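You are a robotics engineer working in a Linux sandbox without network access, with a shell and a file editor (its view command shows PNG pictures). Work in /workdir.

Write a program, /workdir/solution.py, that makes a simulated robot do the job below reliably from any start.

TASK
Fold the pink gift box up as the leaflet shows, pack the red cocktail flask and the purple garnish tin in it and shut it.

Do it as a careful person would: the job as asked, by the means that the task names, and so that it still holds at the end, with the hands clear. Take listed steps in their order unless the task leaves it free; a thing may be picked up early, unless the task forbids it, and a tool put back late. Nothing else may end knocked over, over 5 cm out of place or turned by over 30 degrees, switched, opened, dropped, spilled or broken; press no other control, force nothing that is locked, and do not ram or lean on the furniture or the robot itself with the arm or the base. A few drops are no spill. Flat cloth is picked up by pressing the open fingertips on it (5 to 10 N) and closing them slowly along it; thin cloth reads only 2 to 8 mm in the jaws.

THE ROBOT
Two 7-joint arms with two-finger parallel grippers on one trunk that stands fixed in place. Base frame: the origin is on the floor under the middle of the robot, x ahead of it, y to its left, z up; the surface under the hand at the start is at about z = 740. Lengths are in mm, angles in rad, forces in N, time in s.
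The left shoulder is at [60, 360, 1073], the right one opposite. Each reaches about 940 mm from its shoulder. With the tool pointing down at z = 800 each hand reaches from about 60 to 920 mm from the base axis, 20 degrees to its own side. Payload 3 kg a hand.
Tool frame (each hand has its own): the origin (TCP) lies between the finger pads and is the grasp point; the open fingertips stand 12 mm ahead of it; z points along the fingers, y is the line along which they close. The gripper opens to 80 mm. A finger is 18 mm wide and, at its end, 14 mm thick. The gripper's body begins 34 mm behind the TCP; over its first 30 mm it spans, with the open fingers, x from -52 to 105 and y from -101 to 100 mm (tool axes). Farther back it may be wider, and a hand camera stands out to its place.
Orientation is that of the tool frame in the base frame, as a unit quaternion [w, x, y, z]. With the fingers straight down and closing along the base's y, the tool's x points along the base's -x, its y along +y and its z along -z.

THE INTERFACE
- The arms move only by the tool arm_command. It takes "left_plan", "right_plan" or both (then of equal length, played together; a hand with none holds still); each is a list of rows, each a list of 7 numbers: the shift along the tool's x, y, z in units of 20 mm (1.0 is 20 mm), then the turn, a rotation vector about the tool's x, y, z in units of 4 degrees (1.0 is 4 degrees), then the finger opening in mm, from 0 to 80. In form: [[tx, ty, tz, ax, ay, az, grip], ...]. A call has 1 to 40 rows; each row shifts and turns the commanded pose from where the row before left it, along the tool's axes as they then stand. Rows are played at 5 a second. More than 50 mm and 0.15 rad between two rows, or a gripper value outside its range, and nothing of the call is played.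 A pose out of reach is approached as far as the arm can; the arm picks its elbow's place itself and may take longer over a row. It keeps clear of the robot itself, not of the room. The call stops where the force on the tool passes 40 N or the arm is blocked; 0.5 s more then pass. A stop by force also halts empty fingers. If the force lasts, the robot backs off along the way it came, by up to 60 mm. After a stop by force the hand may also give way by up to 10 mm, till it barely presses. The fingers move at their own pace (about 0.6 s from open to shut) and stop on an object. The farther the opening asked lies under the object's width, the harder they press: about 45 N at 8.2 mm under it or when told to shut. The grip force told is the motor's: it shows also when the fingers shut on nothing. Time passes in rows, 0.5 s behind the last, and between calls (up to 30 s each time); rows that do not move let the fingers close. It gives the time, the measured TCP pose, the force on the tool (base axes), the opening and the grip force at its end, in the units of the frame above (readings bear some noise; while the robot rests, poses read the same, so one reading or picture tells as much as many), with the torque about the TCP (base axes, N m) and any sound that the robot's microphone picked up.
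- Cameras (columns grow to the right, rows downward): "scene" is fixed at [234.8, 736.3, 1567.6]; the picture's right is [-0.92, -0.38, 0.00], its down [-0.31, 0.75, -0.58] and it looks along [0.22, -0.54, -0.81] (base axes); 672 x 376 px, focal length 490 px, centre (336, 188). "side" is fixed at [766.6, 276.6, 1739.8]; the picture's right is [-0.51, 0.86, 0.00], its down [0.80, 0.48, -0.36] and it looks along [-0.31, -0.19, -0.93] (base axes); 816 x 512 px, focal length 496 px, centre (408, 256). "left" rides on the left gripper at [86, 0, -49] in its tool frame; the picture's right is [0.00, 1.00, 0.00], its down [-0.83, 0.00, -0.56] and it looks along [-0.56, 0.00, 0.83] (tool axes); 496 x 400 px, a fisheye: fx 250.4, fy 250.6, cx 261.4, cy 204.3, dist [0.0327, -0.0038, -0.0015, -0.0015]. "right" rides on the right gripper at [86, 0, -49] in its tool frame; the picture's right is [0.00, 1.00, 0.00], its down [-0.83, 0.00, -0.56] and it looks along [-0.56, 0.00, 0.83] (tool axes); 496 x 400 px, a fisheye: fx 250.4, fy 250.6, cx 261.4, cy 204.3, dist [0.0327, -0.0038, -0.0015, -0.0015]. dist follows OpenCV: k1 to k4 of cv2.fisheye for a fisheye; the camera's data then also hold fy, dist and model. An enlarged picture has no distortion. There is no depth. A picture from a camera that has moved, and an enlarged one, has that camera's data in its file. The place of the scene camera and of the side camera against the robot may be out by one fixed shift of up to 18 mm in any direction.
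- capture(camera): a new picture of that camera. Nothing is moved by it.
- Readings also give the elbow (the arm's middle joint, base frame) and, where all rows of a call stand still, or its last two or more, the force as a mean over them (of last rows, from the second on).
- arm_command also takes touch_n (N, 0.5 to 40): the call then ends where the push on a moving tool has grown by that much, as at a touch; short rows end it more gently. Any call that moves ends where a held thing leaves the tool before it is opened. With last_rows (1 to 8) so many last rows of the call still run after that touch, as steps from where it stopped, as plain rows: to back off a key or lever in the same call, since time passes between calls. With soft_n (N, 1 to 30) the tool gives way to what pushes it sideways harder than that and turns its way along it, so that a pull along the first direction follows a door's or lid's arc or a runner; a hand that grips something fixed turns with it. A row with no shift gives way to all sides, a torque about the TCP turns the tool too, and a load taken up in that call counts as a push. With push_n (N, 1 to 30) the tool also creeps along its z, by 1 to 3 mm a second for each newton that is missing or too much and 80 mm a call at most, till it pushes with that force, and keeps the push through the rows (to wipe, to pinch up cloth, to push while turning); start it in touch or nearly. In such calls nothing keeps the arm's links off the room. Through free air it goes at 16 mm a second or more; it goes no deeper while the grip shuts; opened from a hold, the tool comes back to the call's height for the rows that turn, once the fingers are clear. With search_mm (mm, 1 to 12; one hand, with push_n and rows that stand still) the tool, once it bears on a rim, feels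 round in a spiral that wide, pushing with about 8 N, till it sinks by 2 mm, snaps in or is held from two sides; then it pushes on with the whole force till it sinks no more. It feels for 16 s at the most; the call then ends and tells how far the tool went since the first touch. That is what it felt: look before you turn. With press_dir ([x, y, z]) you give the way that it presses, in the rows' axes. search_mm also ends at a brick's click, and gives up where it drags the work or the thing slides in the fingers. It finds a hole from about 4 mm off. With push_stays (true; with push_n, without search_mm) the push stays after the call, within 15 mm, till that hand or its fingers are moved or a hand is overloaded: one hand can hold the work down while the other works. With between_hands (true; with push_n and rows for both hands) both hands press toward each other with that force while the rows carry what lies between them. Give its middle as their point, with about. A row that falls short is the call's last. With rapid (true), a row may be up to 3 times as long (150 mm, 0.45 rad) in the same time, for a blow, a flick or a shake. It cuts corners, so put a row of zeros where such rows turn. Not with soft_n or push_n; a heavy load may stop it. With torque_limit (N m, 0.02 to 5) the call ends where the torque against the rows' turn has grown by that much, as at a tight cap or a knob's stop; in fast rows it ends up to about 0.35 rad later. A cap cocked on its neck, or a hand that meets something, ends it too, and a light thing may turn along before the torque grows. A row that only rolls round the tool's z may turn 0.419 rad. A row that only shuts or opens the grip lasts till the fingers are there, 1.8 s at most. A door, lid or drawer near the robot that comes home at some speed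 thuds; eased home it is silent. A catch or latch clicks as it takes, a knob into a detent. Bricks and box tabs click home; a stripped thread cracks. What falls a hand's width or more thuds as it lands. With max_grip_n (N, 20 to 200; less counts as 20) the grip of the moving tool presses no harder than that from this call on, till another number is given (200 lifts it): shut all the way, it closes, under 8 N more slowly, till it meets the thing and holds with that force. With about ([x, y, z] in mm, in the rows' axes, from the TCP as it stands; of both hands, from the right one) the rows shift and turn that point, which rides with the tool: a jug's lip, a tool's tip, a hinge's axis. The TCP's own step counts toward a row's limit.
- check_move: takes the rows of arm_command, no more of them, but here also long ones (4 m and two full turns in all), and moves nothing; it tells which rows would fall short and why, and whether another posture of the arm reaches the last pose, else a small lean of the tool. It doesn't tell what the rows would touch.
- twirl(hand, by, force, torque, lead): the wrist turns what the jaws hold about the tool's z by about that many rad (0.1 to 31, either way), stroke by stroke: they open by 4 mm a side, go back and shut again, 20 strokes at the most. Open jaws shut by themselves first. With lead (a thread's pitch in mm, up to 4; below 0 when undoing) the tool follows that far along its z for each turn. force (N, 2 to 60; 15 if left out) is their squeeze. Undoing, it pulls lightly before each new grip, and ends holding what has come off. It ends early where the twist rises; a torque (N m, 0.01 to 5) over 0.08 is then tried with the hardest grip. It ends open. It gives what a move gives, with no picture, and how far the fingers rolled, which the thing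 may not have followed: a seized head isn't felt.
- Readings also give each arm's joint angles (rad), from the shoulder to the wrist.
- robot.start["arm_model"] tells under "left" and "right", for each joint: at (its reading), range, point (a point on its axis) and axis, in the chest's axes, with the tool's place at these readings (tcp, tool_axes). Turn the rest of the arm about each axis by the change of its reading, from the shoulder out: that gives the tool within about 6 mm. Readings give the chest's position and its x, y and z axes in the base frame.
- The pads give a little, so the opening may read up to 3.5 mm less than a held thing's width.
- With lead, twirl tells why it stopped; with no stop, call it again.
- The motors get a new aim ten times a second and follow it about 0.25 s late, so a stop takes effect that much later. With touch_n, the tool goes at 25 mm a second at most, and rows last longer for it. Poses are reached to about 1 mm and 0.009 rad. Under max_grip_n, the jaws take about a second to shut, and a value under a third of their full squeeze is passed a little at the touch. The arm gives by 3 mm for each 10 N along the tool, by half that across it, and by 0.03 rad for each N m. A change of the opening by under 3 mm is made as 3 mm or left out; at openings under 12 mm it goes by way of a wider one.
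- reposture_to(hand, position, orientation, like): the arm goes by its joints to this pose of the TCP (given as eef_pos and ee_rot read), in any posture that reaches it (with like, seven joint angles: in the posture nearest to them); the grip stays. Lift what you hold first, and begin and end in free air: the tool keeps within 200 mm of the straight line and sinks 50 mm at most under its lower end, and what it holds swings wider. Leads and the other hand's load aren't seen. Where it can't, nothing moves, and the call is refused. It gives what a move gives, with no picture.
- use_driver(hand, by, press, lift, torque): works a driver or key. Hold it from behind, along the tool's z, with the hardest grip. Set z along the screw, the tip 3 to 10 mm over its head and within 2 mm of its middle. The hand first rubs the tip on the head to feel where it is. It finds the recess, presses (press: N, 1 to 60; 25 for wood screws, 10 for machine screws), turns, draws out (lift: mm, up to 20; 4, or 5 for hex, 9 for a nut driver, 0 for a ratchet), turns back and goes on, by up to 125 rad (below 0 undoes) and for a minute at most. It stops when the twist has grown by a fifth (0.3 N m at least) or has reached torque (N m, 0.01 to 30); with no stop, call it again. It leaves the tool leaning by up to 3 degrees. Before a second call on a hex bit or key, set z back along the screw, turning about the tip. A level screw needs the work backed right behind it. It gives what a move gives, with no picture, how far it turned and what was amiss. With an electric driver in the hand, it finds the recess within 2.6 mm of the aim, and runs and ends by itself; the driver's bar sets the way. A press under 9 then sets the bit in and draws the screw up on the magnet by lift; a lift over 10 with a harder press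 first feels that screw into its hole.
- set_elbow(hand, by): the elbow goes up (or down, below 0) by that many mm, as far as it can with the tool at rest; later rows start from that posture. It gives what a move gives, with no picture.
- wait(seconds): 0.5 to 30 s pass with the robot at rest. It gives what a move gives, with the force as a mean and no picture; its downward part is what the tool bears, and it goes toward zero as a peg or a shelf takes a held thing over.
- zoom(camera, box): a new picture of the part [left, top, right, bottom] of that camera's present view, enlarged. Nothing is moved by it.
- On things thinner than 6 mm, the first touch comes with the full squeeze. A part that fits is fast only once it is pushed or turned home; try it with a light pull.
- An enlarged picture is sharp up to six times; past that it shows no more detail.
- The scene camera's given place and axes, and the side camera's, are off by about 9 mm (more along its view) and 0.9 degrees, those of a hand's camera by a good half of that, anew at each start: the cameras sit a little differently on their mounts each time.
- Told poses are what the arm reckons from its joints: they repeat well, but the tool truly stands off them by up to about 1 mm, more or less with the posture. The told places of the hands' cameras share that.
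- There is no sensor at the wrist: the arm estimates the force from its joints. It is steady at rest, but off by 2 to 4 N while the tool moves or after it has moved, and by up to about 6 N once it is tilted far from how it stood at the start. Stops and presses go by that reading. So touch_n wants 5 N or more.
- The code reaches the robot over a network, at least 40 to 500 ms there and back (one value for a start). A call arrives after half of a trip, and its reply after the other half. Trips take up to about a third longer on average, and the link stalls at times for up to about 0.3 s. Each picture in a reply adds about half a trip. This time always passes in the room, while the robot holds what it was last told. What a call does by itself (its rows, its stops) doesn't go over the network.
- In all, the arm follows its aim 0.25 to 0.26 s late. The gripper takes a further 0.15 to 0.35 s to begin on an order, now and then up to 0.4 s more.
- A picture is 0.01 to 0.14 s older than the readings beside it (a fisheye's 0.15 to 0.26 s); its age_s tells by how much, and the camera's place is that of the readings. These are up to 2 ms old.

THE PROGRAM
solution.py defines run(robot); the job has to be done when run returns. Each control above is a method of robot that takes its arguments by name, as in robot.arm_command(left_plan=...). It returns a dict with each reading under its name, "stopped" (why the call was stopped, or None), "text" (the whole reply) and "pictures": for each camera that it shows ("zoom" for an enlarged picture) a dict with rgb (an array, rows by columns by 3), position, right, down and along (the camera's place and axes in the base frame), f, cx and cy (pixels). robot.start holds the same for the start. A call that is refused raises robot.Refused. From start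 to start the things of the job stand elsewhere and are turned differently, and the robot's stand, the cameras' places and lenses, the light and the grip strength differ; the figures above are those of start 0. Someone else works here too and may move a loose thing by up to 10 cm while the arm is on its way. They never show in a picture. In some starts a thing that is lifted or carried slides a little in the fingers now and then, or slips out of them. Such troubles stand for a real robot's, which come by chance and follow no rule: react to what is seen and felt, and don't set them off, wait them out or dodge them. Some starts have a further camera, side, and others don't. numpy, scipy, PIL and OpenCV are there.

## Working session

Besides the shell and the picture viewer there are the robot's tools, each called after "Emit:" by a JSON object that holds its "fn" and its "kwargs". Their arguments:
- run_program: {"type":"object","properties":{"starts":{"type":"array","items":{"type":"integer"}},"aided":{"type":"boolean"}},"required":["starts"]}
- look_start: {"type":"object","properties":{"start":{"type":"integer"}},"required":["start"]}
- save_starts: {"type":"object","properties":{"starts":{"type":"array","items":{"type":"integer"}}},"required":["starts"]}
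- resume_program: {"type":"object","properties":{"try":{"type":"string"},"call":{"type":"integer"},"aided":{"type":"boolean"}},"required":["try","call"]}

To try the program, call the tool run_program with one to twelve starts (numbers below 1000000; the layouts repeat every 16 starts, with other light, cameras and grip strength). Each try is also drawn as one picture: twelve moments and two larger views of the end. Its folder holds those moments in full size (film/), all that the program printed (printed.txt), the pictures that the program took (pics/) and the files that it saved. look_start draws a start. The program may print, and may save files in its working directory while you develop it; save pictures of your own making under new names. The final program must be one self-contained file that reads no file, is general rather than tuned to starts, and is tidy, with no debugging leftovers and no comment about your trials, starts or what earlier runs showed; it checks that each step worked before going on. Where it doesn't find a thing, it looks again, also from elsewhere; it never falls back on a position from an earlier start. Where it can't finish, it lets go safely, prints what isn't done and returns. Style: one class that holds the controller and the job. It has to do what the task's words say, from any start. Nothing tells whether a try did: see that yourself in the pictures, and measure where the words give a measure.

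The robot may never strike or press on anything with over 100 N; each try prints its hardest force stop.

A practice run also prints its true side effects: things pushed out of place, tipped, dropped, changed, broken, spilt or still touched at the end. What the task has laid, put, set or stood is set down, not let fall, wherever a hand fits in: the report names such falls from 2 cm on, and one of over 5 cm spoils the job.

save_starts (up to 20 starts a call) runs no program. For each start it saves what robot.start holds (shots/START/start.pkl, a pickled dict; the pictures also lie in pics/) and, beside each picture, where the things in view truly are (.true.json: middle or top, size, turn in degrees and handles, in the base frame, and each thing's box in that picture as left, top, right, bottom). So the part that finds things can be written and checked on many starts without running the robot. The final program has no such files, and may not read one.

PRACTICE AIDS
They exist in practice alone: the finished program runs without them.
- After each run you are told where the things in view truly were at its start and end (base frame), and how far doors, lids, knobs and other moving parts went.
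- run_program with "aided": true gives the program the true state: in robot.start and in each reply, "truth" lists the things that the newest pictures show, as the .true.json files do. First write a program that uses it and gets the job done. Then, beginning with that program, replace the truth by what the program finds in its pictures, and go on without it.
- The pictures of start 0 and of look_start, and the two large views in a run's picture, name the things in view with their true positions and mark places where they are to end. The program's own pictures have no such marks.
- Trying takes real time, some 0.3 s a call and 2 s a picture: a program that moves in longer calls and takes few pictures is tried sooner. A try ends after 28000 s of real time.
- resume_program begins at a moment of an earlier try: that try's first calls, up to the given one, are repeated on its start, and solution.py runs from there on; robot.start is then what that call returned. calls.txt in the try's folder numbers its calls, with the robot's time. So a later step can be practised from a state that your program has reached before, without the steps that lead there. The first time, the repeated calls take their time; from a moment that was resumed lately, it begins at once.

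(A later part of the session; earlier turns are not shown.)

```bash
cd /workdir && wc -l src/*.py && cat src/d_hold.py
```

```text
   25 src/a2_init.py
  154 src/a_head.py
   47 src/b2_things.py
  255 src/b_see.py
  307 src/c_move.py
  503 src/d_hold.py
  393 src/e_job.py
 1684 total
    # ------------------------------------------------------------ holding and moving the box

    def press(self, hand, spot, azimuth, lean, opening, level=2.8):
        """Press the fingertips on the card with about 25 N and leave them there.

        A raised lid is first taken down to the table, which tips the box onto it.
        """
        def above(height, slope=0.0):
            pose = self.on_tips((*spot, level + height), azimuth, lean - 0.55 * slope)
            return self.swung(pose, self.at(-END_U, 0, CREASE_Z), self.axes[:, 1], slope)
        raised = self.state['back'] + self.state['lid']
        self.approach(hand, above(70 - raised / 2, raised), opening)
        if raised:
            way = [above(5.2, slope) for slope in np.linspace(raised + 6, 0, 9)]
            self.holder, self.pinching, self.state['tipped'] = hand, False, True
            self.way_up = way[::-1] + [self.aim[hand]]
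            self.move(hand, way, step=12)
        self.move(hand, [above(5.2)], rest=1)
        unloaded = self.force(hand)[2]
        self.move(hand, [above(-0.3)], step=1.4)
        self.holder, self.pinching = hand, False
        place, axes = self.aim[hand]
        homeward = np.array([*(SHOULDER[hand] - place[:2]), 0])
        downward = 0.28 * homeward / np.linalg.norm(homeward) - UP   # a loaded arm slides outward
        depth = 6.0
        for _ in range(3):
            self.move(hand, [(place + downward * depth, axes)], step=1.2, rest=1)
            missing = 25 - (self.force(hand)[2] - unloaded)
            if missing < 3:
                return
            depth += min(8, missing / 2)
        if missing > 12:
            raise RuntimeError('the fingers press on nothing')

    def pinch_side(self, hand, u, azimuth, radius=47.0, lean=0.0):
        """Take the near side wall between the fingers; gives the angle at which the tool stands."""
        def goal(back):
            angle = min(self.state[self.side(1)], 90.0)
            tilt = max(angle, 56.0)     # any flatter, and the hand would meet the table
            axes = self.astride(u, azimuth, tilt, radius, lean)[1]
            return self.astride(u, azimuth, (2 * angle + tilt) / 3, radius, lean)[0] - axes[:, 2] * back, axes
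        self.approach(hand, goal(60), 36)
        self.move(hand, [goal(35), goal(0)], rest=1)
        self.holder, self.pinching = hand, True
        if not 1.2 < self.grip(hand, 0) < 5:
            raise RuntimeError('the fingers missed the side wall')
        return np.clip(self.state[self.side(1)], 56, 90)

    def swing_side(self, hand, u, azimuth, first, last, radius=47.0, lean=0.0):
        """Turn the near side wall, held in the fingers, about its crease."""
        angles = np.linspace(first, last, int(abs(last - first) / 6) + 2)[1:]
        self.move(hand, [self.astride(u, azimuth, a, radius, lean) for a in angles], rest=1)
        self.state[self.side(1)] = last

    def clamp(self, hand):
        """One hand holds the near side wall upright and down; the other is ready at its end."""
        if self.holder == hand and self.pinching:
            return
        self.release()
        self.look(OTHER[hand], self.side(1))
        u, azimuth, lean = (48, 0, 30) if hand == 'left' else (-56, 180, -20)
        tilt = self.pinch_side(hand, u, azimuth, 42, lean)
        self.swing_side(hand, u, azimuth, tilt, 90, 42, lean)
        self.swing_side(hand, u, azimuth, 90, 90, 38, lean)
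        self.observe(OTHER[hand])

    def carry(self, hand, centre, goal, degrees, step=15.0):
        """Turn the held box about a point of it while that point goes to a goal."""
        start, way = self.aim[hand], []
        for share in np.linspace(0, 1, 9 + int(abs(degrees) / 8))[1:]:
            place, axes = self.swung(start, centre, UP, degrees * share)
            way.append((place + (goal - centre) * share, axes))
        if not self.feasible((hand, way)):
            raise RuntimeError('the box cannot be taken there')
        x, y, _ = goal + rot(UP, degrees) @ (self.at(0, 0, 0) - centre)
        self.move(hand, way, step=step, turn=0.07, rest=1)
        self.state.update(x=x, y=y, yaw=(self.state['yaw'] + degrees) % 360)

    def square_up(self, shift=0.0):
        """Slide the box by its near side wall to the place where both arms can work on it."""
        def askew():
            return 180 - 90 * self.facing - self.state['yaw'] % 360
        goal = np.array([*self.station, TABLE]) + [0, shift, 0]
        for _ in range(3):
            if np.all(np.abs(goal - self.at(0, 0, 0)) < [11, 13, 1]) and abs(askew()) < 4:
                return
            self.release()
            angle = max(self.state[self.side(1)], 56)
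            holds = [('right', -55, 180, 0), ('right', -60, 180, -15)]
            holds.insert(0 if angle > 66 else 2, ('left', 0, 0, 0))
            first = self.tries % 2 if self.state['back'] < 8 else 0     # a raised lid is in the right hand's way
            for hand, u, azimuth, lean in holds[first:] + holds[:first]:
                self.park(OTHER[hand])
                over, pinch = (self.astride(u, azimuth, angle, radius, lean) for radius in (107, 47))
                place, axes = self.swung(pinch, self.at(0, 0, 0), UP, askew())
                way = next(self.routes(hand, over, 36)) + [pinch, (place + goal - self.at(0, 0, 0), axes)]
                if self.feasible((hand, way)):
                    break
            else:
                raise RuntimeError('neither hand can bring the box to its place')
            self.pinch_side(hand, u, azimuth, lean=lean)
            self.carry(hand, self.at(0, 0, 0), goal, askew())
            self.release()
            self.look(hand, self.side(1))
        raise RuntimeError('the box does not come to its place')

    def turn_round(self):
        """Lift the blank by a side wall and turn it so that its lid lies to the right."""
        self.square_up()
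        self.release()
        self.park('right')
        tilt = self.pinch_side('left', 60, 0)
        self.swing_side('left', 60, 0, tilt, tilt - 5)
        middle = self.at(60, 0, 0)
        clear = np.array([self.edge + 40, middle[1], TABLE + 35])    # of what stands farther back
        down = np.array([self.edge + 88, self.station[1] - 60, TABLE])
        stops = [middle, middle + UP * 35, clear, clear, down + UP * 35, down + UP]
        askew = 270 - self.state['yaw']
        for start, goal, degrees in zip(stops, stops[1:], (0, askew, 180, 0, 0)):
            self.carry('left', start, goal, degrees)
        self.release()
        self.look('left', self.side(1), self.side(-1))

    # ------------------------------------------------------------ folding

    def fold(self, hand, name, crease, out, along, azimuth, length, opening, top, seconds, spread=None):
        """Fold a panel of the held card up to the top angle and keep it there for some seconds.

        The crease is given by a point, the way out from it and the way along it.
        With spread, the fingers open wide and move that far back along the panel.
        """
        crease, out, along = (self.axes @ [*vector, 0.0] for vector in (crease, out, along))
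        level = self.tool((0, 0, 0), azimuth)[1]
        half = (opening + PAD_THICK) / 2
        corner = np.array([-PAD_HALF * np.sign(level[:, 0] @ out), half * np.sign(level[:, 1] @ along), TIP])

        def finger(which, distance, height, roll=0.0, lead=0.0):
            """Pose with a fingertip that far out; roll lifts finger 1, and lead puts it ahead."""
            axes = rot(np.cross(out, along), lead) @ rot(np.cross(along, UP), roll) @ level
            tip = self.at(0, 0, height) + crease + out * distance + along * half * which
            return tip - axes @ (corner * [1, which, 1]), axes

        def bent(angle):
            share = 0.0 if spread is None else ramp(angle, 55, 95)
            wider = (80 - opening) * share
            if angle >= 90:
                distance, height = (length - 10) * unit(angle) + CARD_HALF * unit(angle - 90) + [0, CREASE_Z]
            else:
                distance = length * unit(angle)[0] + CARD_HALF
                height = np.interp(angle, (49, 90), (0.62 * length, length - 10 + CREASE_Z))
            place, axes = finger(-1, distance, height)
            return place - along * ((spread or 0) * share + wider / 2), axes, opening + wider

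        angle = self.state[name]
        if angle < 20:
            self.prise(hand, finger, length, opening)
        else:
            distance, height = length * unit(angle)
            self.travel(hand, finger(-1, max(distance, 0) + 8, min(0.57 * length, height - 10)), opening)
        first = max(56, min(angle, top))
        self.move(hand, [bent(a) for a in np.linspace(first, top, int((top - first) / 6) + 2)], step=10, rest=1)
        self.dwell(seconds)
        place, axes, _ = bent(min(top, 90))
        place = place + out * (8 + length * max(0, unit(0.52 * top)[0]))
        self.move(hand, [bent(a) for a in np.arange(top, 95, -15)] + [(place, axes), (place + UP * 60, axes)], step=14)
        self.state[name] = 0.56 * top

    def prise(self, hand, finger, length, opening):
        """Lift the edge of a flat panel by friction with one finger and slip the other under it."""
        bite, lift, lead = 5.5 + self.tries, 7.0, 3.0
        outside = length + 5
        self.travel(hand, finger(1, outside, 6, -1, lead), opening)
        self.move(hand, [finger(1, outside, z, -1, lead) for z in (6, -2.5)], step=1.3)
        floor = self.tip_height(hand)
        if floor < -1.3:        # the panel juts out over the table's edge
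            x, y, _ = self.aim[hand][0]
            floor = -1.0 if max(self.edge - x, self.table_end - y) > 28 else 0.5 + 0.4 * self.tries
        self.move(hand, [finger(1, r, floor + 0.3, -1, lead) for r in np.linspace(outside, length - bite, 12)])
        roll = np.degrees(np.arcsin((lift - 1) / (opening + PAD_THICK)))
        inner = np.sqrt(length ** 2 - lift ** 2) - bite
        way = [finger(1, length - bite, floor + lift / 2, (roll - 1) / 2, lead),
               finger(1, inner, floor + lift, roll, lead), finger(1, inner, floor + lift, roll),
               finger(-1, inner, floor + 1.5, roll, -lead)]
        for angle in range(17, 50, 8):
            cos, sin = unit(angle)
            fade = (49 - angle) / 40
            way.append(finger(-1, (length - bite) * cos, min(0.62 * length, length * sin - lift + 1),
                              roll * fade, -lead * fade))
        self.move(hand, way)

    def first_holds(self):
        """Ways to hold the flat blank that leave its near side to the other hand, the best first."""
        for hold_u, hold_v, lean, work_u in ((-45, -25, -35, 30), (-30, -52, -35, 20), (-60, -25, -45, 20)):
            for holder, sign in (('right', 1), ('left', -1)):
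                hold = (hold_u * sign, hold_v), 90 - 90 * sign, lean * sign
                over, down = (self.on_tips((*hold[0], z), *hold[1:]) for z in (120, -5))
                work = [self.tool((work_u * sign, v, z), 90) for v, z in ((150, 130), (143, 0), (115, 28), (88, 38))]
                if self.feasible((holder, next(self.routes(holder, over, 80)) + [down]), (OTHER[holder], work)):
                    yield holder, hold, work_u * sign, sign

    def raise_near_side(self):
        self.release()
        self.park()
        choice = next(self.first_holds(), None)
        if not choice:
            raise RuntimeError('the blank is out of reach')
        holder, hold, u, sign = choice
        self.press(holder, *hold, 80)
        self.look(OTHER[holder])
        self.fold(OTHER[holder], self.side(1), (u, SIDE_V), (0, 1), (sign, 0), 90, WALL, 60, 84, 4)
        self.look(OTHER[holder], self.side(1))

    def raise_far_side(self):
        self.release()
        self.square_up()
        self.look('left')
        self.press('right', (-40, 50), 180, -20, 16)
        self.observe('left')
        self.fold('left', self.side(-1), (38, -SIDE_V), (0, -1), (-1, 0), 90, WALL, 40, 85, 2)
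        self.look('left', self.side(-1))

    def set_sides(self):
        """Bend both side walls far inward, so that they stay nearly upright."""
        self.release()
        self.square_up()
        self.look('left')
        tilt = self.pinch_side('right', -40, 180)
        self.swing_side('right', -40, 180, tilt, 127)
        self.dwell(8)
        self.swing_side('right', -40, 180, 127, 78)
        self.release()
        self.clamp('right')
        self.observe('left', self.side(-1))
        self.fold('left', self.side(-1), (45, -SIDE_V), (0, -1), (1, 0), 90, WALL, 0, 135, 8)
        self.look('left', self.side(-1))
        self.release()
        self.look('right', self.side(1))

    def fold_ear(self, name, su, sv):
        """Sweep an ear round into the box with the closed fingers."""
        hand = 'left' if su > 0 else 'right'
        if self.holder != OTHER[hand]:
            self.square_up()
            self.clamp(OTHER[hand])
        height = 23 if sv > 0 else 15
        cos, sin = unit(self.state[self.side(sv)])
        crease = np.array([EAR_U * su, sv * (SIDE_V + height * cos / sin), height])

        def behind(angle, gap=0.0):
            ahead, outward = (np.array([*(unit(a) * [su, -sv]), 0]) for a in (angle, angle - 90))
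            rest = (90 - angle) * (sv < 0)
            azimuth = 90 - su * (90 + rest)
            x, y, _ = np.abs(self.tool(crease, azimuth)[1].T @ self.axes @ outward)
            offset = CARD_HALF + gap + PAD_HALF * x + 19 * y
            point = crease + 40 * ahead + offset * outward
            cramped = max(0, CRAMPED - np.linalg.norm(self.at(*point)[:2] - SHOULDER[hand]))
            aside = su * 9 * ramp(angle, 70, 130) * (sv > 0)    # from the holding hand
            return self.tool(point, azimuth, aside, sv * max(0, rest) / 15 - cramped / 3.6)
        self.travel(hand, behind(0, 10 + (WALL + 1 - height) * max(0, cos)), 0)
        self.move(hand, [behind(a) for a in np.linspace(0, 142, 19)], turn=0.145, rest=1)
        self.dwell(7)
        self.move(hand, [behind(a) for a in np.linspace(142, 90, 5)] + [behind(90, 20)])
        self.state[name] = 82.0
        self.look(hand, name)

    def slip_under(self, hand, start, goal, pivot, degrees):
        """The holding hand tips the box about a line across it while the other slips a finger under its end."""
        held = self.aim[self.holder]
        tipped = [self.swung((held[0] + UP * 4, held[1]), self.at(pivot, 0, 0), self.axes[:, 1], angle)
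                  for angle in np.linspace(0, degrees, 5)]
        self.travel(hand, start)
        self.move(self.holder, tipped, rest=1)
        self.move(hand, [goal], step=15, rest=1)
        self.move(self.holder, tipped[::-1] + [held], rest=1)

    def raise_front(self):
        """Get a finger under the front strip and stand the front wall up."""
        self.clamp('right')
        self.slip_under('left', self.along_u(225, 20, 42, 40), self.along_u(160, 20, 42, 40), -79, -14)
        arc = (25, 80, 42), (37, 78, 40), (50, 76, 34), (62, 74, 26), (75, 72, 16), (88, 72, 8), (94, 72, 6)
        self.move('left', [self.along_u(*(radius * unit(angle) + [END_U, CREASE_Z]), lean, 40)
                           for angle, radius, lean in arc], rest=1)
        self.dwell(5)
        self.move('left', [self.along_u(*pose, 40) for pose in ((100, 76, 6), (150, 85, 10), (190, 130, 20))])
        self.state['front'] = 50.0
        self.look('left', 'front')

    def on_strip(self, rim, inner, radius, lean, gap=None):
        """Pose with one finger on the inner wall; given a gap, the other one closes in behind the front wall."""
        hinge = np.array([END_U, WALL + CREASE_Z]) + RIM * unit(90 + rim)
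        normal, closing = unit(rim + inner), unit(-lean)
        point = hinge + radius * unit(90 + rim + inner) + CARD_HALF * normal
        point += PAD_THICK * closing * (normal @ closing > 0)
        opening = 55.0 if gap is None else float(([83 + gap, 55] - point) @ closing)
        return *self.along_u(*point, lean, -opening / 2), opening

    @staticmethod
    def insist(action, *arguments, **options):
        """Go on with a move that is stopped as the card gives way between the fingers."""
        for _ in range(3):
            with suppress(RuntimeError):
                return action(*arguments, **options)
        return action(*arguments, **options)

    def squeeze(self, pose, step=4.0):
        self.insist(self.move, 'left', [pose], step=step, rest=3, gradual=True)

    def bend_rim(self):
        """Bend the strip over the front ears. Pushed close to its creases, it gives at the lower one first."""
        way = [self.along_u(u, z, 20, -27.5 - PAD_THICK) for u, z in ((178, 60), (150, 66), (120, 74), (95, 75))]
        self.travel('left', way[0], 55)
        self.move('left', way[1:] + [self.on_strip(0, 0, 14, 20)], step=12)
        self.state.update(rim=50.0, inner=10.0)
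        folds = (15, 14, 20), (30, 14, 20), (45, 14, 16), (60, 13, 5), (75, 12, -6), (88, 11, -14)
        self.move('left', [self.on_strip(rim, 10, *rest) for rim, *rest in folds], step=3, turn=0.07, rest=10)
        folds = (72, 10, 18, 0), (68, 10, 22, 20), (68, 12, 38, 20)
        self.move('left', [self.on_strip(*fold) for fold in folds], step=5, turn=0.1, rest=1)
        # drawing back eases the front wall off the ears, which would else stand under the strip
        folds = (68, 12, 31, 20), (75, 14, 29, 20), (85, 17, 30, 20)
        self.move('left', [self.on_strip(*fold) for fold in folds], step=4, rest=1)

    def catch_strip(self):
        """Stand the front wall up again and bring a finger over the strip, which is bent already."""
        way = [self.along_u(u, z, lean, 40) for u, z, lean in ((150, 36, 32), (112, 38, 34), (87, 46, 42))]
        self.travel('left', way[0])
        self.move('left', way[1:], step=8, rest=1)
        self.squeeze((*self.along_u(87, 46, 42, 28), 56.0), 2)

    def lock_tabs(self):
        """Squeeze the inner wall against the front wall and press it down until its tabs click."""
        for fold in ((92, 23, 38, 16, 3), (92, 38, 41, 12, 1), (92, 53, 42, 7, 0)):
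            self.squeeze(self.on_strip(*fold))
        self.state.update(rim=55.0, inner=45.0)
        self.holder = None
        self.insist(self.let_go, 'right')
        self.insist(self.travel, 'right', self.viewpoint('right'))
        for firmness in (2, 5, 8):      # leaning inward, the fingers lift the tabs as they drag over the base
            self.squeeze(self.on_strip(95, 62, 45, -16, 0))
            for radius, lean, gap in ((44, -16, -firmness), (43, -6, -firmness), (42, 0, -2)):
                self.squeeze(self.on_strip(70, 110, radius, lean, gap), 2)
            if self.width('left') < 12:
                self.squeeze(self.along_u(78.1, 1, 0, 0), 2)    # the palm presses the tabs into their slots
            if self.clicks:     # free of the fingers, the inner wall can sink the rest of the way
                self.insist(self.grip, 'left', 40)
                self.rise('left', 3)
                self.squeeze(self.along_u(77, 0, 0, 0), 2)
                walls = [part(kind, sv) for kind in ('side', 'front ear') for sv in (1, -1)]
                self.state.update(dict.fromkeys([*STRIP, *walls], 90.0))
                return
        raise RuntimeError('the tabs do not click')

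    def roll_front(self):
        """Roll the inner wall over the front ears and lock it."""
        self.clamp('right')
        self.clicks = 0
        try:
            if self.state['rim'] + self.state['inner'] < 65:
                self.bend_rim()
            else:
                self.catch_strip()
            self.lock_tabs()
        except RuntimeError:
            self.opening['left'] = 80.0     # or the strip, springing back, would cling to the fingers
            raise
        self.rise('left', 100)
        self.look('left', 'front')

    def raise_back(self):
        """Get the fingertips under the lid and, as it rises, slide them down to push the back wall upright."""
        def behind(slope, radius, lean):
            u, z = [-END_U, CREASE_Z] + radius * unit(180 - slope) + CARD_HALF * unit(270 - slope)
            return self.tool((u, -20, z), 180, -lean, spot=(-PAD_HALF, 0, TIP))
        self.square_up()
        self.clamp('left')
        end = WALL + LID + FLAP * (self.state['flap'] < 20) - 22
        arc = [(slope, end, 4 + 0.57 * end * unit(slope)[1]) for slope in (14, 22, 30, 36)
               if slope > min(self.state['back'] - 9, 29) and end * unit(slope)[1] > 50]
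        arc += [(45, 180, 80), (55, 135, 70), (65, 100, 60), (77, 72, 48), (91, 52, 35)]
        way = [behind(*pose) for pose in arc]
        self.slip_under('right', (way[0][0] - self.axes[:, 0] * 55, way[0][1]), way[0], 115, 11)
        for pose in way[1:]:
            self.move('right', [pose], step=8, turn=0.1, rest=1)
        self.dwell(14)
        self.move('right', way[:-6:-1] + [behind(33, 280, 75)], step=15)
        self.state['back'] = 44.0
        self.look('right', 'back')

    def hold_lid(self, v, opening):
        """The left hand holds the lid flat on the table; the right one is ready at its end."""
        self.release()
        self.square_up()
        self.travel('right', self.viewpoint('right', end=True))
        self.press('left', (-178, v), 180, 35, opening)
        self.observe('right', 'back')

    def crease_wing(self, sv):
        """Bend a wing of the lid so far that it stays upright."""
        self.hold_lid(-45 * sv, 0)
        detour = [self.tool((-370, -121, 140), 90)] if sv < 0 else []     # round the left arm
        self.move('right', detour, rest=1)
        self.fold('right', part('wing', sv), (-226, sv * WING_V), (0, sv), (1, 0), 90, WING, 24, 158, 16, 26)
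        self.move('right', detour, rest=1)
        self.look('right', part('wing', 1), part('wing', -1), end=True)

    def crease_flap(self):
        self.hold_lid(0, 60)
        self.fold('right', 'flap', (FLAP_U, 0), (-1, 0), (0, 1), 180, FLAP, 50, 90, 3)
        self.look('right', 'flap', end=True)
        self.release()
        self.travel('left', self.viewpoint('left'))
        self.look('right', 'back')

    # ------------------------------------------------------------ shutting

    def lid_slope(self):
        """How far the lid stands open."""
        return 180 - self.state['back'] - self.state['lid']

    def on_lid(self, slope, rear=None, lean=25.0):
        """Pose with one finger on the lid at this slope and, if given, the other one at u = rear."""
        closing, normal = unit(lean), unit(90 + slope)
        hinge = np.array([-81.0, WALL + CREASE_Z]) + CARD_HALF * normal
        if rear is None:
            point = hinge + 138 * unit(slope) - (80 + PAD_THICK) * closing
        else:
            point = rear, hinge[1] + max(-(rear - hinge[0] + span * closing[0]) * normal[0] / normal[1]
                                         - span * closing[1] for span in (80, 80 + PAD_THICK))
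        return self.along_u(*point, -lean, -40)

    def bring_lid_over(self):
        """Push the lid up from behind and over the box, while the left hand holds the box."""
        def behind(slope, opening):
            bent = (rest - slope) * (0.08 if lid < 15 else 0.45)    # a crease that was bent before gives more
            hinge = np.array([-END_U, CREASE_Z]) + WALL * unit(max(90, slope + lid + bent))
            lean = -np.clip(slope - flap - 42, 25, 68)              # so that the flap stays clear of the palm
            if slope > 98:
                point = hinge + (LID + CARD_HALF) * unit(slope) - 12 * unit(79 - lean)
            else:
                point = hinge + 138 * unit(slope) + CARD_HALF * unit(90 + slope)
            return *self.along_u(*point, lean, opening / 2 + PAD_THICK), opening
        self.square_up()
        self.clamp('left')
        self.observe('right', 'back', 'lid', 'flap')
        lid, flap, rest = self.state['lid'], self.state['flap'], self.lid_slope()
        way = [behind(slope, 80 * (1 - ramp(slope, 84, 98)))
               for slope in np.linspace(rest + 8, 68, int((rest - 60) / 6) + 2)]
        place, axes, opening = way[0]
        self.travel('right', (place - axes[:, 2] * 70, axes), opening, lowest=280)
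        self.move('right', way, step=12, rest=1)
        self.state.update(back=90.0, lid=22.0)
        self.holder = None
        place, axes = self.pose('left')[0], self.aim['left'][1]
        self.move('left', [(place, axes)])
        self.grip('left', 30)
        self.move('left', [(place - axes[:, 2] * 35, axes), (*self.tool((220, 20, 130), 0, 25), 80)])

    def lower_lid(self):
        """Bring the lid down, wings inside, until its flap is just above the front wall."""
        if self.lid_slope() > 62:
            self.bring_lid_over()
        else:
            self.travel('left', self.tool((220, 20, 130), 0, 25))
            self.travel('right', self.on_lid(max(self.lid_slope() + 10, 30), -97))
        slopes = [a for a in (55, 50, 45, 38, 30, 24) if a < max(self.lid_slope() + 10, 30)]
        self.move('right', [self.on_lid(a, -97) for a in slopes], step=8, rest=1)
        self.move('right', [self.on_lid(20, rear, 27.5) for rear in (-92, -82.9)], step=4, rest=1)
        self.state.update(back=90.0, lid=69.0)

    def tuck_flap(self):
        """Lower the lid further while one finger steers its flap in behind the front wall."""
        def tip_at(u, z):
            return self.tool((u, 0, z), 0, 25, spot=(-PAD_HALF, 0, TIP))

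        def on_flap(angle, radius, gap=0.0):
            crease = np.array([-END_U, WALL + CREASE_Z]) + LID * unit(20)
            return tip_at(*(crease + radius * unit(20 - angle) + (CARD_HALF + gap) * unit(110 - angle)))
        self.observe('left', 'lid')
        if not 60 < self.state['lid'] < 80:
            raise RuntimeError('the lid has not come down')
        self.aim['left'] = self.pose('left')
        self.move('left', [(*on_flap(25, 34, 22), 0), on_flap(40, 34, 4)], step=15)
        self.move('left', [on_flap(*pose) for pose in ((60, 36), (75, 35), (95, 34), (113, 33))], step=5, rest=1)
        unloaded = self.force('right')[2]
        for slope, u, z in ((16, 61, 72), (12, 64, 68), (9, 69, 66)):
            self.play({'right': [self.on_lid(slope, -82.9, slope + 7.5)], 'left': [tip_at(u, z)]},
                      step=4, turn=0.03, rest=1)
        self.move('left', [self.tool((100, 0, 80), 0, 25), self.tool((160, 0, 120), 0, 25)], step=12)
        return self.force('right')[2] - unloaded < 12

    def shut_lid(self):
        """Shut the lid and hold it down until the card has settled."""
        ajar = self.lid_slope() < 14
        if ajar:
            self.travel('right', self.on_lid(20, -88, 27.5))
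        else:
            self.lower_lid()
        if ajar or self.tuck_flap():
            self.move('right', [self.on_lid(a, -82.9, a + 7.5) for a in (9, 5, 2, 0.5)], step=3, turn=0.02, rest=1)
            self.dwell(8)
        place, axes = self.aim['right']
        self.move('right', [(place + self.axes @ shift, axes) for shift in ((-5, 0, 10), (-20, 0, 100))], step=8)
        self.state.update(back=89.0, lid=91.0, flap=88.0)
        self.look('right', 'back', 'lid')
```

```bash
cd /workdir && cat src/e_job.py
```

```text
    # ------------------------------------------------------------ the flask and the tin

    @staticmethod
    def footprint(name, middle, heading):
        """Points that cover the flask or the tin as seen from above."""
        width, length = THINGS[name]
        grid = np.stack(np.meshgrid(np.linspace(-0.5, 0.5, 11) * length, np.linspace(-0.5, 0.5, 7) * width), -1)
        points = grid.reshape(-1, 2)
        if name == 'flask':
            points = np.vstack([points, [length / 2 + CAP / 2, 0], [length / 2 + CAP, 0]])
        else:
            points = points * np.minimum(1, width / 2 / (np.linalg.norm(points, axis=1, keepdims=True) + 1e-9))
        return middle + points @ rot(UP, heading)[:2, :2].T

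    def room(self, name, points):
        """How far points are from the other thing."""
        others = [self.footprint(other, *found) for other, found in self.things.items() if other != name]
        return cdist(points, np.vstack(others)).min()

    @staticmethod
    def hand_meets(place, axes, box):
        """Whether an open hand would meet points of the box as it comes down to this pose."""
        x, y, z = ((box - place) @ axes).T
        inward = np.array([*(SHOULDER['right'] - place[:2]), 0]) @ axes[:, :2]
        joint = 88 * inward / np.linalg.norm(inward)
        wrist = (np.hypot(x - joint[0], y - joint[1]) < 58) & (z < -150)
        body = (np.abs(x) < 40) & (np.abs(y) < 106) & (z < -30)
        camera = (x > -58) & (x < 110) & (np.abs(y) < 45) & (z < -30)
        fingers = (np.abs(x) < 12) & (np.abs(y) < 56) & (z < TIP)
        return np.any(wrist | body | camera | fingers)

    def hand_fits(self, name, place, axes, box):
        """Whether there is room for an open hand at this pose beside the box and the other thing."""
        tips = [(place + axes @ [0, sign * 45, TIP])[:2] for sign in (1, -1)]
        return not self.hand_meets(place, axes, box) and self.room(name, tips) > 10

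    def grips(self, hand, name, middle, heading, box, lean=0, height=HIGH_GRIP):
        """The poses in which a hand fits round a thing that lies there, the handiest first."""
        away = (middle - SHOULDER[hand]) / np.linalg.norm(middle - SHOULDER[hand])
        headings = (heading, heading + 180) if name == 'flask' else range(0, 360, 15)
        liked, slant = away if lean else unit(200), unit(lean)[1]
        for camera in sorted(headings, key=lambda h: -unit(h) @ liked):
            axes = rot(UP, camera) @ rot((0, 1, 0), -lean) @ upright(0)
            place = [*(middle + 6 * slant * unit(camera)), TABLE + height + PAD_HALF * slant] - axes[:, 2] * TIP
            if (not lean or unit(camera) @ away > 0.5) and self.hand_fits(name, place, axes, box):
                yield place, axes

    def inside(self, name, middle, heading):
        """Whether a thing that lies there is within the walls of the box."""
        local = (self.footprint(name, middle, heading) - self.at(0, 0, 0)[:2]) @ self.axes[:2, :2]
        return bool(np.all(np.abs(local) < 80))

    def at_station(self, folds):
        """The outline of the box as it will stand where it is folded."""
        return self.outline({**self.state, **dict(zip(POSE, [*self.station, 90])), **folds})

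    def leeway(self, name, middle, heading):
        """How far a thing that lies there is from the card at its station; 0 where the box is to slide."""
        points, card = self.footprint(name, middle, heading), self.at_station({})
        hull = cv2.convexHull(card[card[:, 2] < TABLE + 45, :2].astype(np.float32))
        beside = -max(cv2.pointPolygonTest(hull, point, True) for point in points.tolist())
        if beside <= 0:
            return beside
        poses = np.linspace([self.state[key] for key in POSE], [*self.station, 180 - 90 * self.facing], 10)[1:]
        swept = np.vstack([self.outline({**self.state, **dict(zip(POSE, pose))}) for pose in poses])
        return beside if cdist(points, swept[swept[:, 2] < TABLE + 45, :2]).min() > 6 else 0

    def handy(self, name, middle, heading):
        """Whether the right hand will be able to take a thing from there while the lid stands open."""
        return (np.linalg.norm(middle - SHOULDER['right']) < REACH
                and any(self.grips('right', name, middle, heading, self.at_station(OPEN_BOX) + [10, -10, 0])))

    def grasp(self, hand, name, leans=(0,), height=HIGH_GRIP):
        """A pose in which a hand reaches a thing with its fingertips at this height, or None."""
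        for lean in leans:
            poses = self.grips(hand, name, *self.things[name], self.outline(self.state), lean, height)
            for place, axes in islice(poses, 4):
                beyond = place + [*(place[:2] - SHOULDER[hand]) / 200, 0]
                if self.feasible((hand, next(self.routes(hand, (beyond, axes), 76)))):
                    return place, axes
        return None

    def pick(self, hand, name, leans=(0,), height=HIGH_GRIP):
        """Take a thing up off the table, looking again on the way down; gives the pose it was taken in."""
        for _ in range(4):
            pose = self.grasp(hand, name, leans, height)
            if pose is None:
                raise RuntimeError(f'the {name} is out of reach')
            self.travel(hand, (pose[0] + UP * 100, pose[1]), 76)
            if self.find(name, hand) > 12:
                continue
            place, axes = self.grasp(hand, name, leans, height) or pose
            if Rotation.from_matrix(axes.T @ pose[1]).magnitude() > 0.6:
                continue
            self.move(hand, [(place + UP * 100, axes), (place + UP * 30, axes)], step=25, rest=2)
            if self.find(name, hand) > 8 or self.aim[hand][0][2] > place[2] + 50:
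                continue
            self.move(hand, [(place, axes)], step=5, touch_n=12)
            if abs(self.grip(hand, 40) - THINGS[name][0]) > 5:
                self.let_go(hand, 76)
                raise RuntimeError(f'the fingers missed the {name}')
            self.move(hand, [(place + UP * 15, axes)], step=8)
            return place, axes
        raise RuntimeError(f'the {name} does not stay in one place')

    def haul(self, hand, name, goal, corners=()):
        """Carry the held thing to a pose by the lowest free way: straight, or by the last of these corners."""
        def free(place, axes):
            under = (np.linalg.norm(box[:, :2] - place[:2], axis=1) < SWEEP[name]) & (box[:, 2] > place[2] - 22)
            return not under.any() and not self.hand_meets(place, axes, box)
        box = self.outline(self.state) + UP * 12
        start, axes = self.aim[hand]
        turn = self.heading(hand, goal[1]) - self.heading(hand, axes)
        for height, count in product(range(45, 250, 20), range(len(corners) + 1)):
            stops = [[*stop[:2], TABLE + TIP + height] for stop in (start, *corners[len(corners) - count:], goal[0])]
            line = np.vstack([np.linspace(a, b, 8, endpoint=False) for a, b in zip(stops, stops[1:])] + stops[-1:])
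            way = [(place, rot(UP, turn * ramp(k, 0, 8)) @ axes) for k, place in enumerate(line)]
            if all(free(*pose) for pose in way) and self.feasible((hand, way + [goal])):
                return self.move(hand, way + [goal], rest=2)
        return self.travel(hand, goal, self.opening[hand])

    def put(self, hand, pose, opening):
        """Lower the held thing until it stands, and let it go."""
        place, axes = pose
        self.move(hand, [(np.array([*place[:2], self.aim[hand][0][2]]), axes)])
        try:
            self.move(hand, [(place + UP * 4, axes)], step=5, touch_n=10)
        except RuntimeError:
            if self.aim[hand][0][2] > place[2] + 12:
                raise
        else:
            self.move(hand, [(place - UP * 0.5, axes)], step=1.5, rest=1)
        self.grip(hand, opening)
        self.rise(hand, 70)

    def lay_down(self, hand, name, place, axes):
        """Carry the held thing to a pose on the table and leave it there."""
        self.haul(hand, name, (place + UP * 15, axes))
        self.put(hand, (place, axes), 76)

    def bring(self, hand, name, source, deliver):
        """Deliver the held thing; if that fails with the thing still in hand, put it back."""
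        try:
            deliver()
        except RuntimeError:
            if self.opening[hand] < THINGS[name][0] and self.width(hand) > 44:
                self.lay_down(hand, name, *source)
            raise

    def free_spots(self, hand, name):
        """Places on the bare table where a thing is out of the way, and its turn there; the best first."""
        middle, heading = self.things[name]
        wood = np.max([self.plan_view(view, 'wood') for view in next(self.overviews())], 0)
        bare = cv2.erode((wood > 0.5).astype(np.uint8), np.ones((5, 5), np.uint8))
        own, corner = self.footprint(name, middle, heading), np.array([self.edge, self.table_end])
        reach = max(REACH, np.linalg.norm(middle - SHOULDER[hand]))
        spots = [np.array([x, y]) for x in np.arange(corner[0], 900, 10) for y in np.arange(corner[1], 200, 10)]
        spots = sorted((spot for spot in spots if np.linalg.norm(spot - SHOULDER[hand]) < reach),
                       key=lambda spot: np.linalg.norm(spot - middle))

        def suits(spot):
            points = self.footprint(name, spot, heading + turn)
            if np.linalg.norm(spot - SHOULDER['right']) > REACH - 2 * spare or np.any(points < corner + 12 + spare):
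                return False
            rows, columns = ((points - np.array(AREA)[:, 0]) / CELL).round().astype(int).T
            return (np.all((bare[rows, columns] > 0) | (cdist(points, own).min(1) < 35))
                    and self.room(name, points) > 20 + spare
                    and self.leeway(name, spot, heading + turn) > LEEWAY + 3 + spare
                    and (not handy or self.handy(name, spot, heading + turn)))
        demands = (True,) if self.leeway(name, middle, heading) > LEEWAY else (True, False)
        for handy, spare, turn in product(demands, (16, 8, 0), (0, 45, -45, 90) if name == 'flask' else (0,)):
            yield from ((spot, turn) for spot in islice(filter(suits, spots), 1))

    def set_aside(self, name):
        """Move a thing over the table to a better place, if there is one."""
        def moved(pose):
            place, axes = self.swung(pose, np.array([*self.things[name][0], 0]), UP, turn)
            return place + [*(spot - self.things[name][0]), 0], axes
        self.park()
        hand, pose = next(((hand, pose) for hand in HANDS[::-1] if (pose := self.grasp(hand, name, LEANS, LOW_GRIP))),
                          (None, None))
        if pose is None:
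            if name == 'flask':     # the tin may leave no room for the fingers
                self.set_aside('tin')
            raise RuntimeError(f'the {name} is out of reach')
        for spot, turn in self.free_spots(hand, name):
            goal = moved(pose)
            if (self.hand_fits(name, *goal, self.outline(self.state))
                    and self.feasible((hand, next(self.routes(hand, goal, 76))))):
                source = self.pick(hand, name, LEANS, LOW_GRIP)
                self.bring(hand, name, source, lambda: self.lay_down(hand, name, *moved(source)))
                self.rise(hand, 30)
                self.find(name, hand)
                self.park('left')
                return

    def slot(self, name, sign):
        """Where a thing goes in the box, and the hand's azimuth; sign tells which end the cap is at."""
        if name == 'flask':
            return (20, -sign * CAP / 2), 90
        grid = [(u, v) for u in range(-40, 41, 10) for v in range(-40, 41, 10)]
        for spot in sorted(grid, key=lambda p: np.hypot(p[0] + 40, p[1])):
            middle = self.at(*spot, 0)[:2]
            flask = self.footprint('flask', *self.things['flask'])
            for azimuth in (15, 90):
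                across = unit(azimuth + 90) * (59 + PAD_THICK) / 2
                tips = np.array([spot + across, spot - across])
                clear = cdist([self.at(*tip, 0)[:2] for tip in tips], flask).min() > 12
                if clear and np.abs(tips).max() < 62 and cdist([middle], flask).min() > 29:
                    return spot, azimuth
        raise RuntimeError('there is no room for the tin in the box')

    def pack(self, name):
        """Lay a thing in the open box."""
        self.release()
        if self.tries:
            self.find(name)
        if self.inside(name, *self.things[name]):
            return
        if not self.grasp('right', name):
            self.square_up(shift=110)
            self.set_aside(name)
        self.square_up()
        self.look('left')
        source = self.pick('right', name)
        spot, azimuth = self.slot(name, np.sign(unit(self.things[name][1]) @ source[1][:2, 0]))

        def deliver():
            round_lid = [self.at(u, -82 - SWEEP[name], 0) for u in (-330, -130)]
            self.haul('right', name, self.tool((*spot, 85), azimuth), round_lid)
            if self.observe('left') > 25:
                raise RuntimeError('the box has been moved')
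            self.put('right', self.tool((*spot, 11.5), azimuth), 59)
        self.bring('right', name, source, deliver)
        self.move('right', [(*self.tool((*spot, 130), azimuth), 80)], rest=2)
        self.find(name)

    # ------------------------------------------------------------ the job

    def calibration_views(self):
        """Pictures of the flat blank by both hands, from several heights and sides."""
        over = {}
        for hand, u in zip(HANDS, sorted((60 * self.facing, -230 * self.facing), reverse=True)):
            out = self.at(u, 0, 0)[:2] - [30, 0] - SHOULDER[hand]
            over[hand] = np.array([*(SHOULDER[hand] + out * min(1, 730 / np.linalg.norm(out))), TABLE])
        for heading, height in ((180, 230), (255, 150), (180, 100), (105, 150)):
            self.play({hand: [(over[hand] + UP * height, upright(heading), 80.0)] for hand in HANDS}, rest=2)
            yield from (self.capture(hand) for hand in HANDS)

    def survey(self):
        """Find the blank and the table, and learn from the blank how the cameras sit on the hands."""
        self.state.update(dict.fromkeys(MOUNT, 0.0))
        loose = {'x': 20.0, 'y': 20.0, 'yaw': 5.0, **MOUNT}
        for wide in self.overviews():
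            rough = self.search_table(wide, self.state)
            if self.refine(wide, rough, loose, (20, 14, 9, 5, 3))[3] > 0.7:
                break
        else:
            raise RuntimeError('the blank is not to be seen')
        self.state = rough
        views = list(self.calibration_views())
        state = self.refine(views, rough, loose, (20, 14, 9, 5, 3, 3))[0]
        if any(self.refine([view], state, {'x': 0.1}, (3,))[3] < 0.75 for view in views):
            raise RuntimeError('the pictures of the blank do not agree')
        self.state = state
        self.edge, self.table_end = self.find_table(wide + views[:4])
        self.things = {name: found for name in THINGS if (found := self.find_thing(wide + views[:4], name))}

    def choose_station(self):
        """Choose where to fold the box: by the table's edge, in reach and, if it can be, clear of the things."""
        x = self.edge + 91
        farthest = min(np.sqrt(REACH ** 2 - (x + 45) ** 2) - 285, np.sqrt(REACH ** 2 - (x - 50) ** 2) - 390)
        roomy = 0.3 * x + 15        # farther left, the left forearm would be in the right hand's way
        places = [np.array([x, min(y, farthest)]) for y in roomy + np.arange(0, 31, 10)]
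        for self.station in places + places[:1]:
            if not self.awkward():
                break

    def hindering(self):
        """The things that are in the way, the worst first."""
        leeway = {name: self.leeway(name, *self.things[name]) for name in THINGS}
        return sorted((name for name in THINGS if leeway[name] < LEEWAY), key=leeway.get)

    def awkward(self):
        """The things that are in the way, and then those that could not be packed from where they lie."""
        return list(dict.fromkeys(self.hindering() + [n for n in THINGS if not self.handy(n, *self.things[n])]))

    def make_room(self):
        """Look where the things lie now, and move those that lie awkwardly."""
        self.release()
        self.park()
        for name in THINGS:
            self.find(name)
        for name in self.awkward():
            self.set_aside(name)
        if self.hindering():
            raise RuntimeError(f'the {self.hindering()[0]} is still in the way')

    def stand_clear(self):
        """Take both hands off the work, the holding one last."""
        for hand in sorted(HANDS, key=lambda name: name == self.holder):
            try:
                if hand == self.holder:
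                    self.release()
                elif self.aim[hand][0][2] < TABLE + 120 or self.opening[hand] == 0:
                    self.let_go(hand, back=20)
            except RuntimeError as trouble:
                print(f'The {hand} hand does not come free: {trouble}')
        self.park()

    def step(self, what, action, done=None, panels=()):
        """Do something until the pictures show that it is done; after trouble, start from a fresh look."""
        for self.tries in range(4):
            try:
                if done is None or not done():
                    action()
                if done is None or done():
                    return
                print(f'{what}: not done yet')
            except RuntimeError as trouble:
                print(f'{what}: {trouble}')
                self.stand_clear()
                if self.station is not None:
                    self.find_box(self.side(1), *panels)
        raise RuntimeError(f'could not {what}')

    def fold_step(self, what, action, least, *panels):
        """A step that is done once these panels stand at that angle or more."""
        self.step(what, action, lambda: all(self.state[name] >= least for name in panels), panels)

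    def prepare(self):
        self.step('survey the table', self.survey)
        for name in set(THINGS) - set(self.things):
            self.find(name)
        self.choose_station()
        if self.awkward():
            self.step('make room', self.make_room)

    def fold_sides(self):
        self.fold_step('raise the near side', self.raise_near_side, 32, self.side(1))
        self.fold_step('raise the far side', self.raise_far_side, 32, self.side(-1))
        self.fold_step('set the sides upright', self.set_sides, 66, self.side(1), self.side(-1))
        self.step('turn the blank round', self.turn_round, lambda: self.facing > 0)

    def fold_ears(self):
        for su, kind in ((1, 'front ear'), (-1, 'back ear')):
            for sv in (-1, 1):
                name = part(kind, sv)
                self.fold_step(f'fold in a {kind}', lambda: self.fold_ear(name, su, sv), 66, name)

    def fold_front(self):
        self.fold_step('raise the front wall', self.raise_front, 30, 'front')
        self.step('lock the front wall', self.roll_front, lambda: self.clicks and self.state['front'] > 80, STRIP)

    def fold_back(self):
        self.step('make room', self.make_room)
        self.fold_step('raise the back wall', self.raise_back, 20, 'back')
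        for sv in (1, -1, 1):
            name = part('wing', sv)
            self.step('fold in a wing', lambda: self.crease_wing(sv), lambda: self.state[name] >= 85, ('back', name))
        self.step('fold in the flap', self.crease_flap, lambda: self.state['flap'] >= 35, ('back', 'flap'))
        self.fold_step('raise the back wall again', self.raise_back, 35, 'back')

    def pack_things(self):
        for name in THINGS:
            self.step(f'pack the {name}', lambda: self.pack(name), lambda: self.inside(name, *self.things[name]))

    def shut_box(self):
        self.step('shut the lid', self.shut_lid, lambda: self.lid_slope() < 5 and abs(self.state['back'] - 90) < 9,
                  ('back', 'lid', 'flap'))

    def run(self):
        """Go through the stages; whatever happens, end with the hands clear."""
        stages = [('finding the things', self.prepare), ('the sides', self.fold_sides),
                  ('the ears', self.fold_ears), ('the front wall', self.fold_front),
                  ('the back wall and the lid', self.fold_back), ('packing', self.pack_things),
                  ('shutting the box', self.shut_box)]
        try:
            while stages:
                stages[0][1]()
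                stages.pop(0)
            print('The box is folded, packed and shut.')
        except (RuntimeError, ValueError, IndexError, cv2.error) as trouble:
            print(f'Stopped: {trouble}. Not done: {", ".join(what for what, _ in stages)}.')
        try:
            self.stand_clear()
        except RuntimeError as trouble:
            print(f'The hands stay where they are: {trouble}')


def run(robot):
    GiftBoxJob(robot).run()
```

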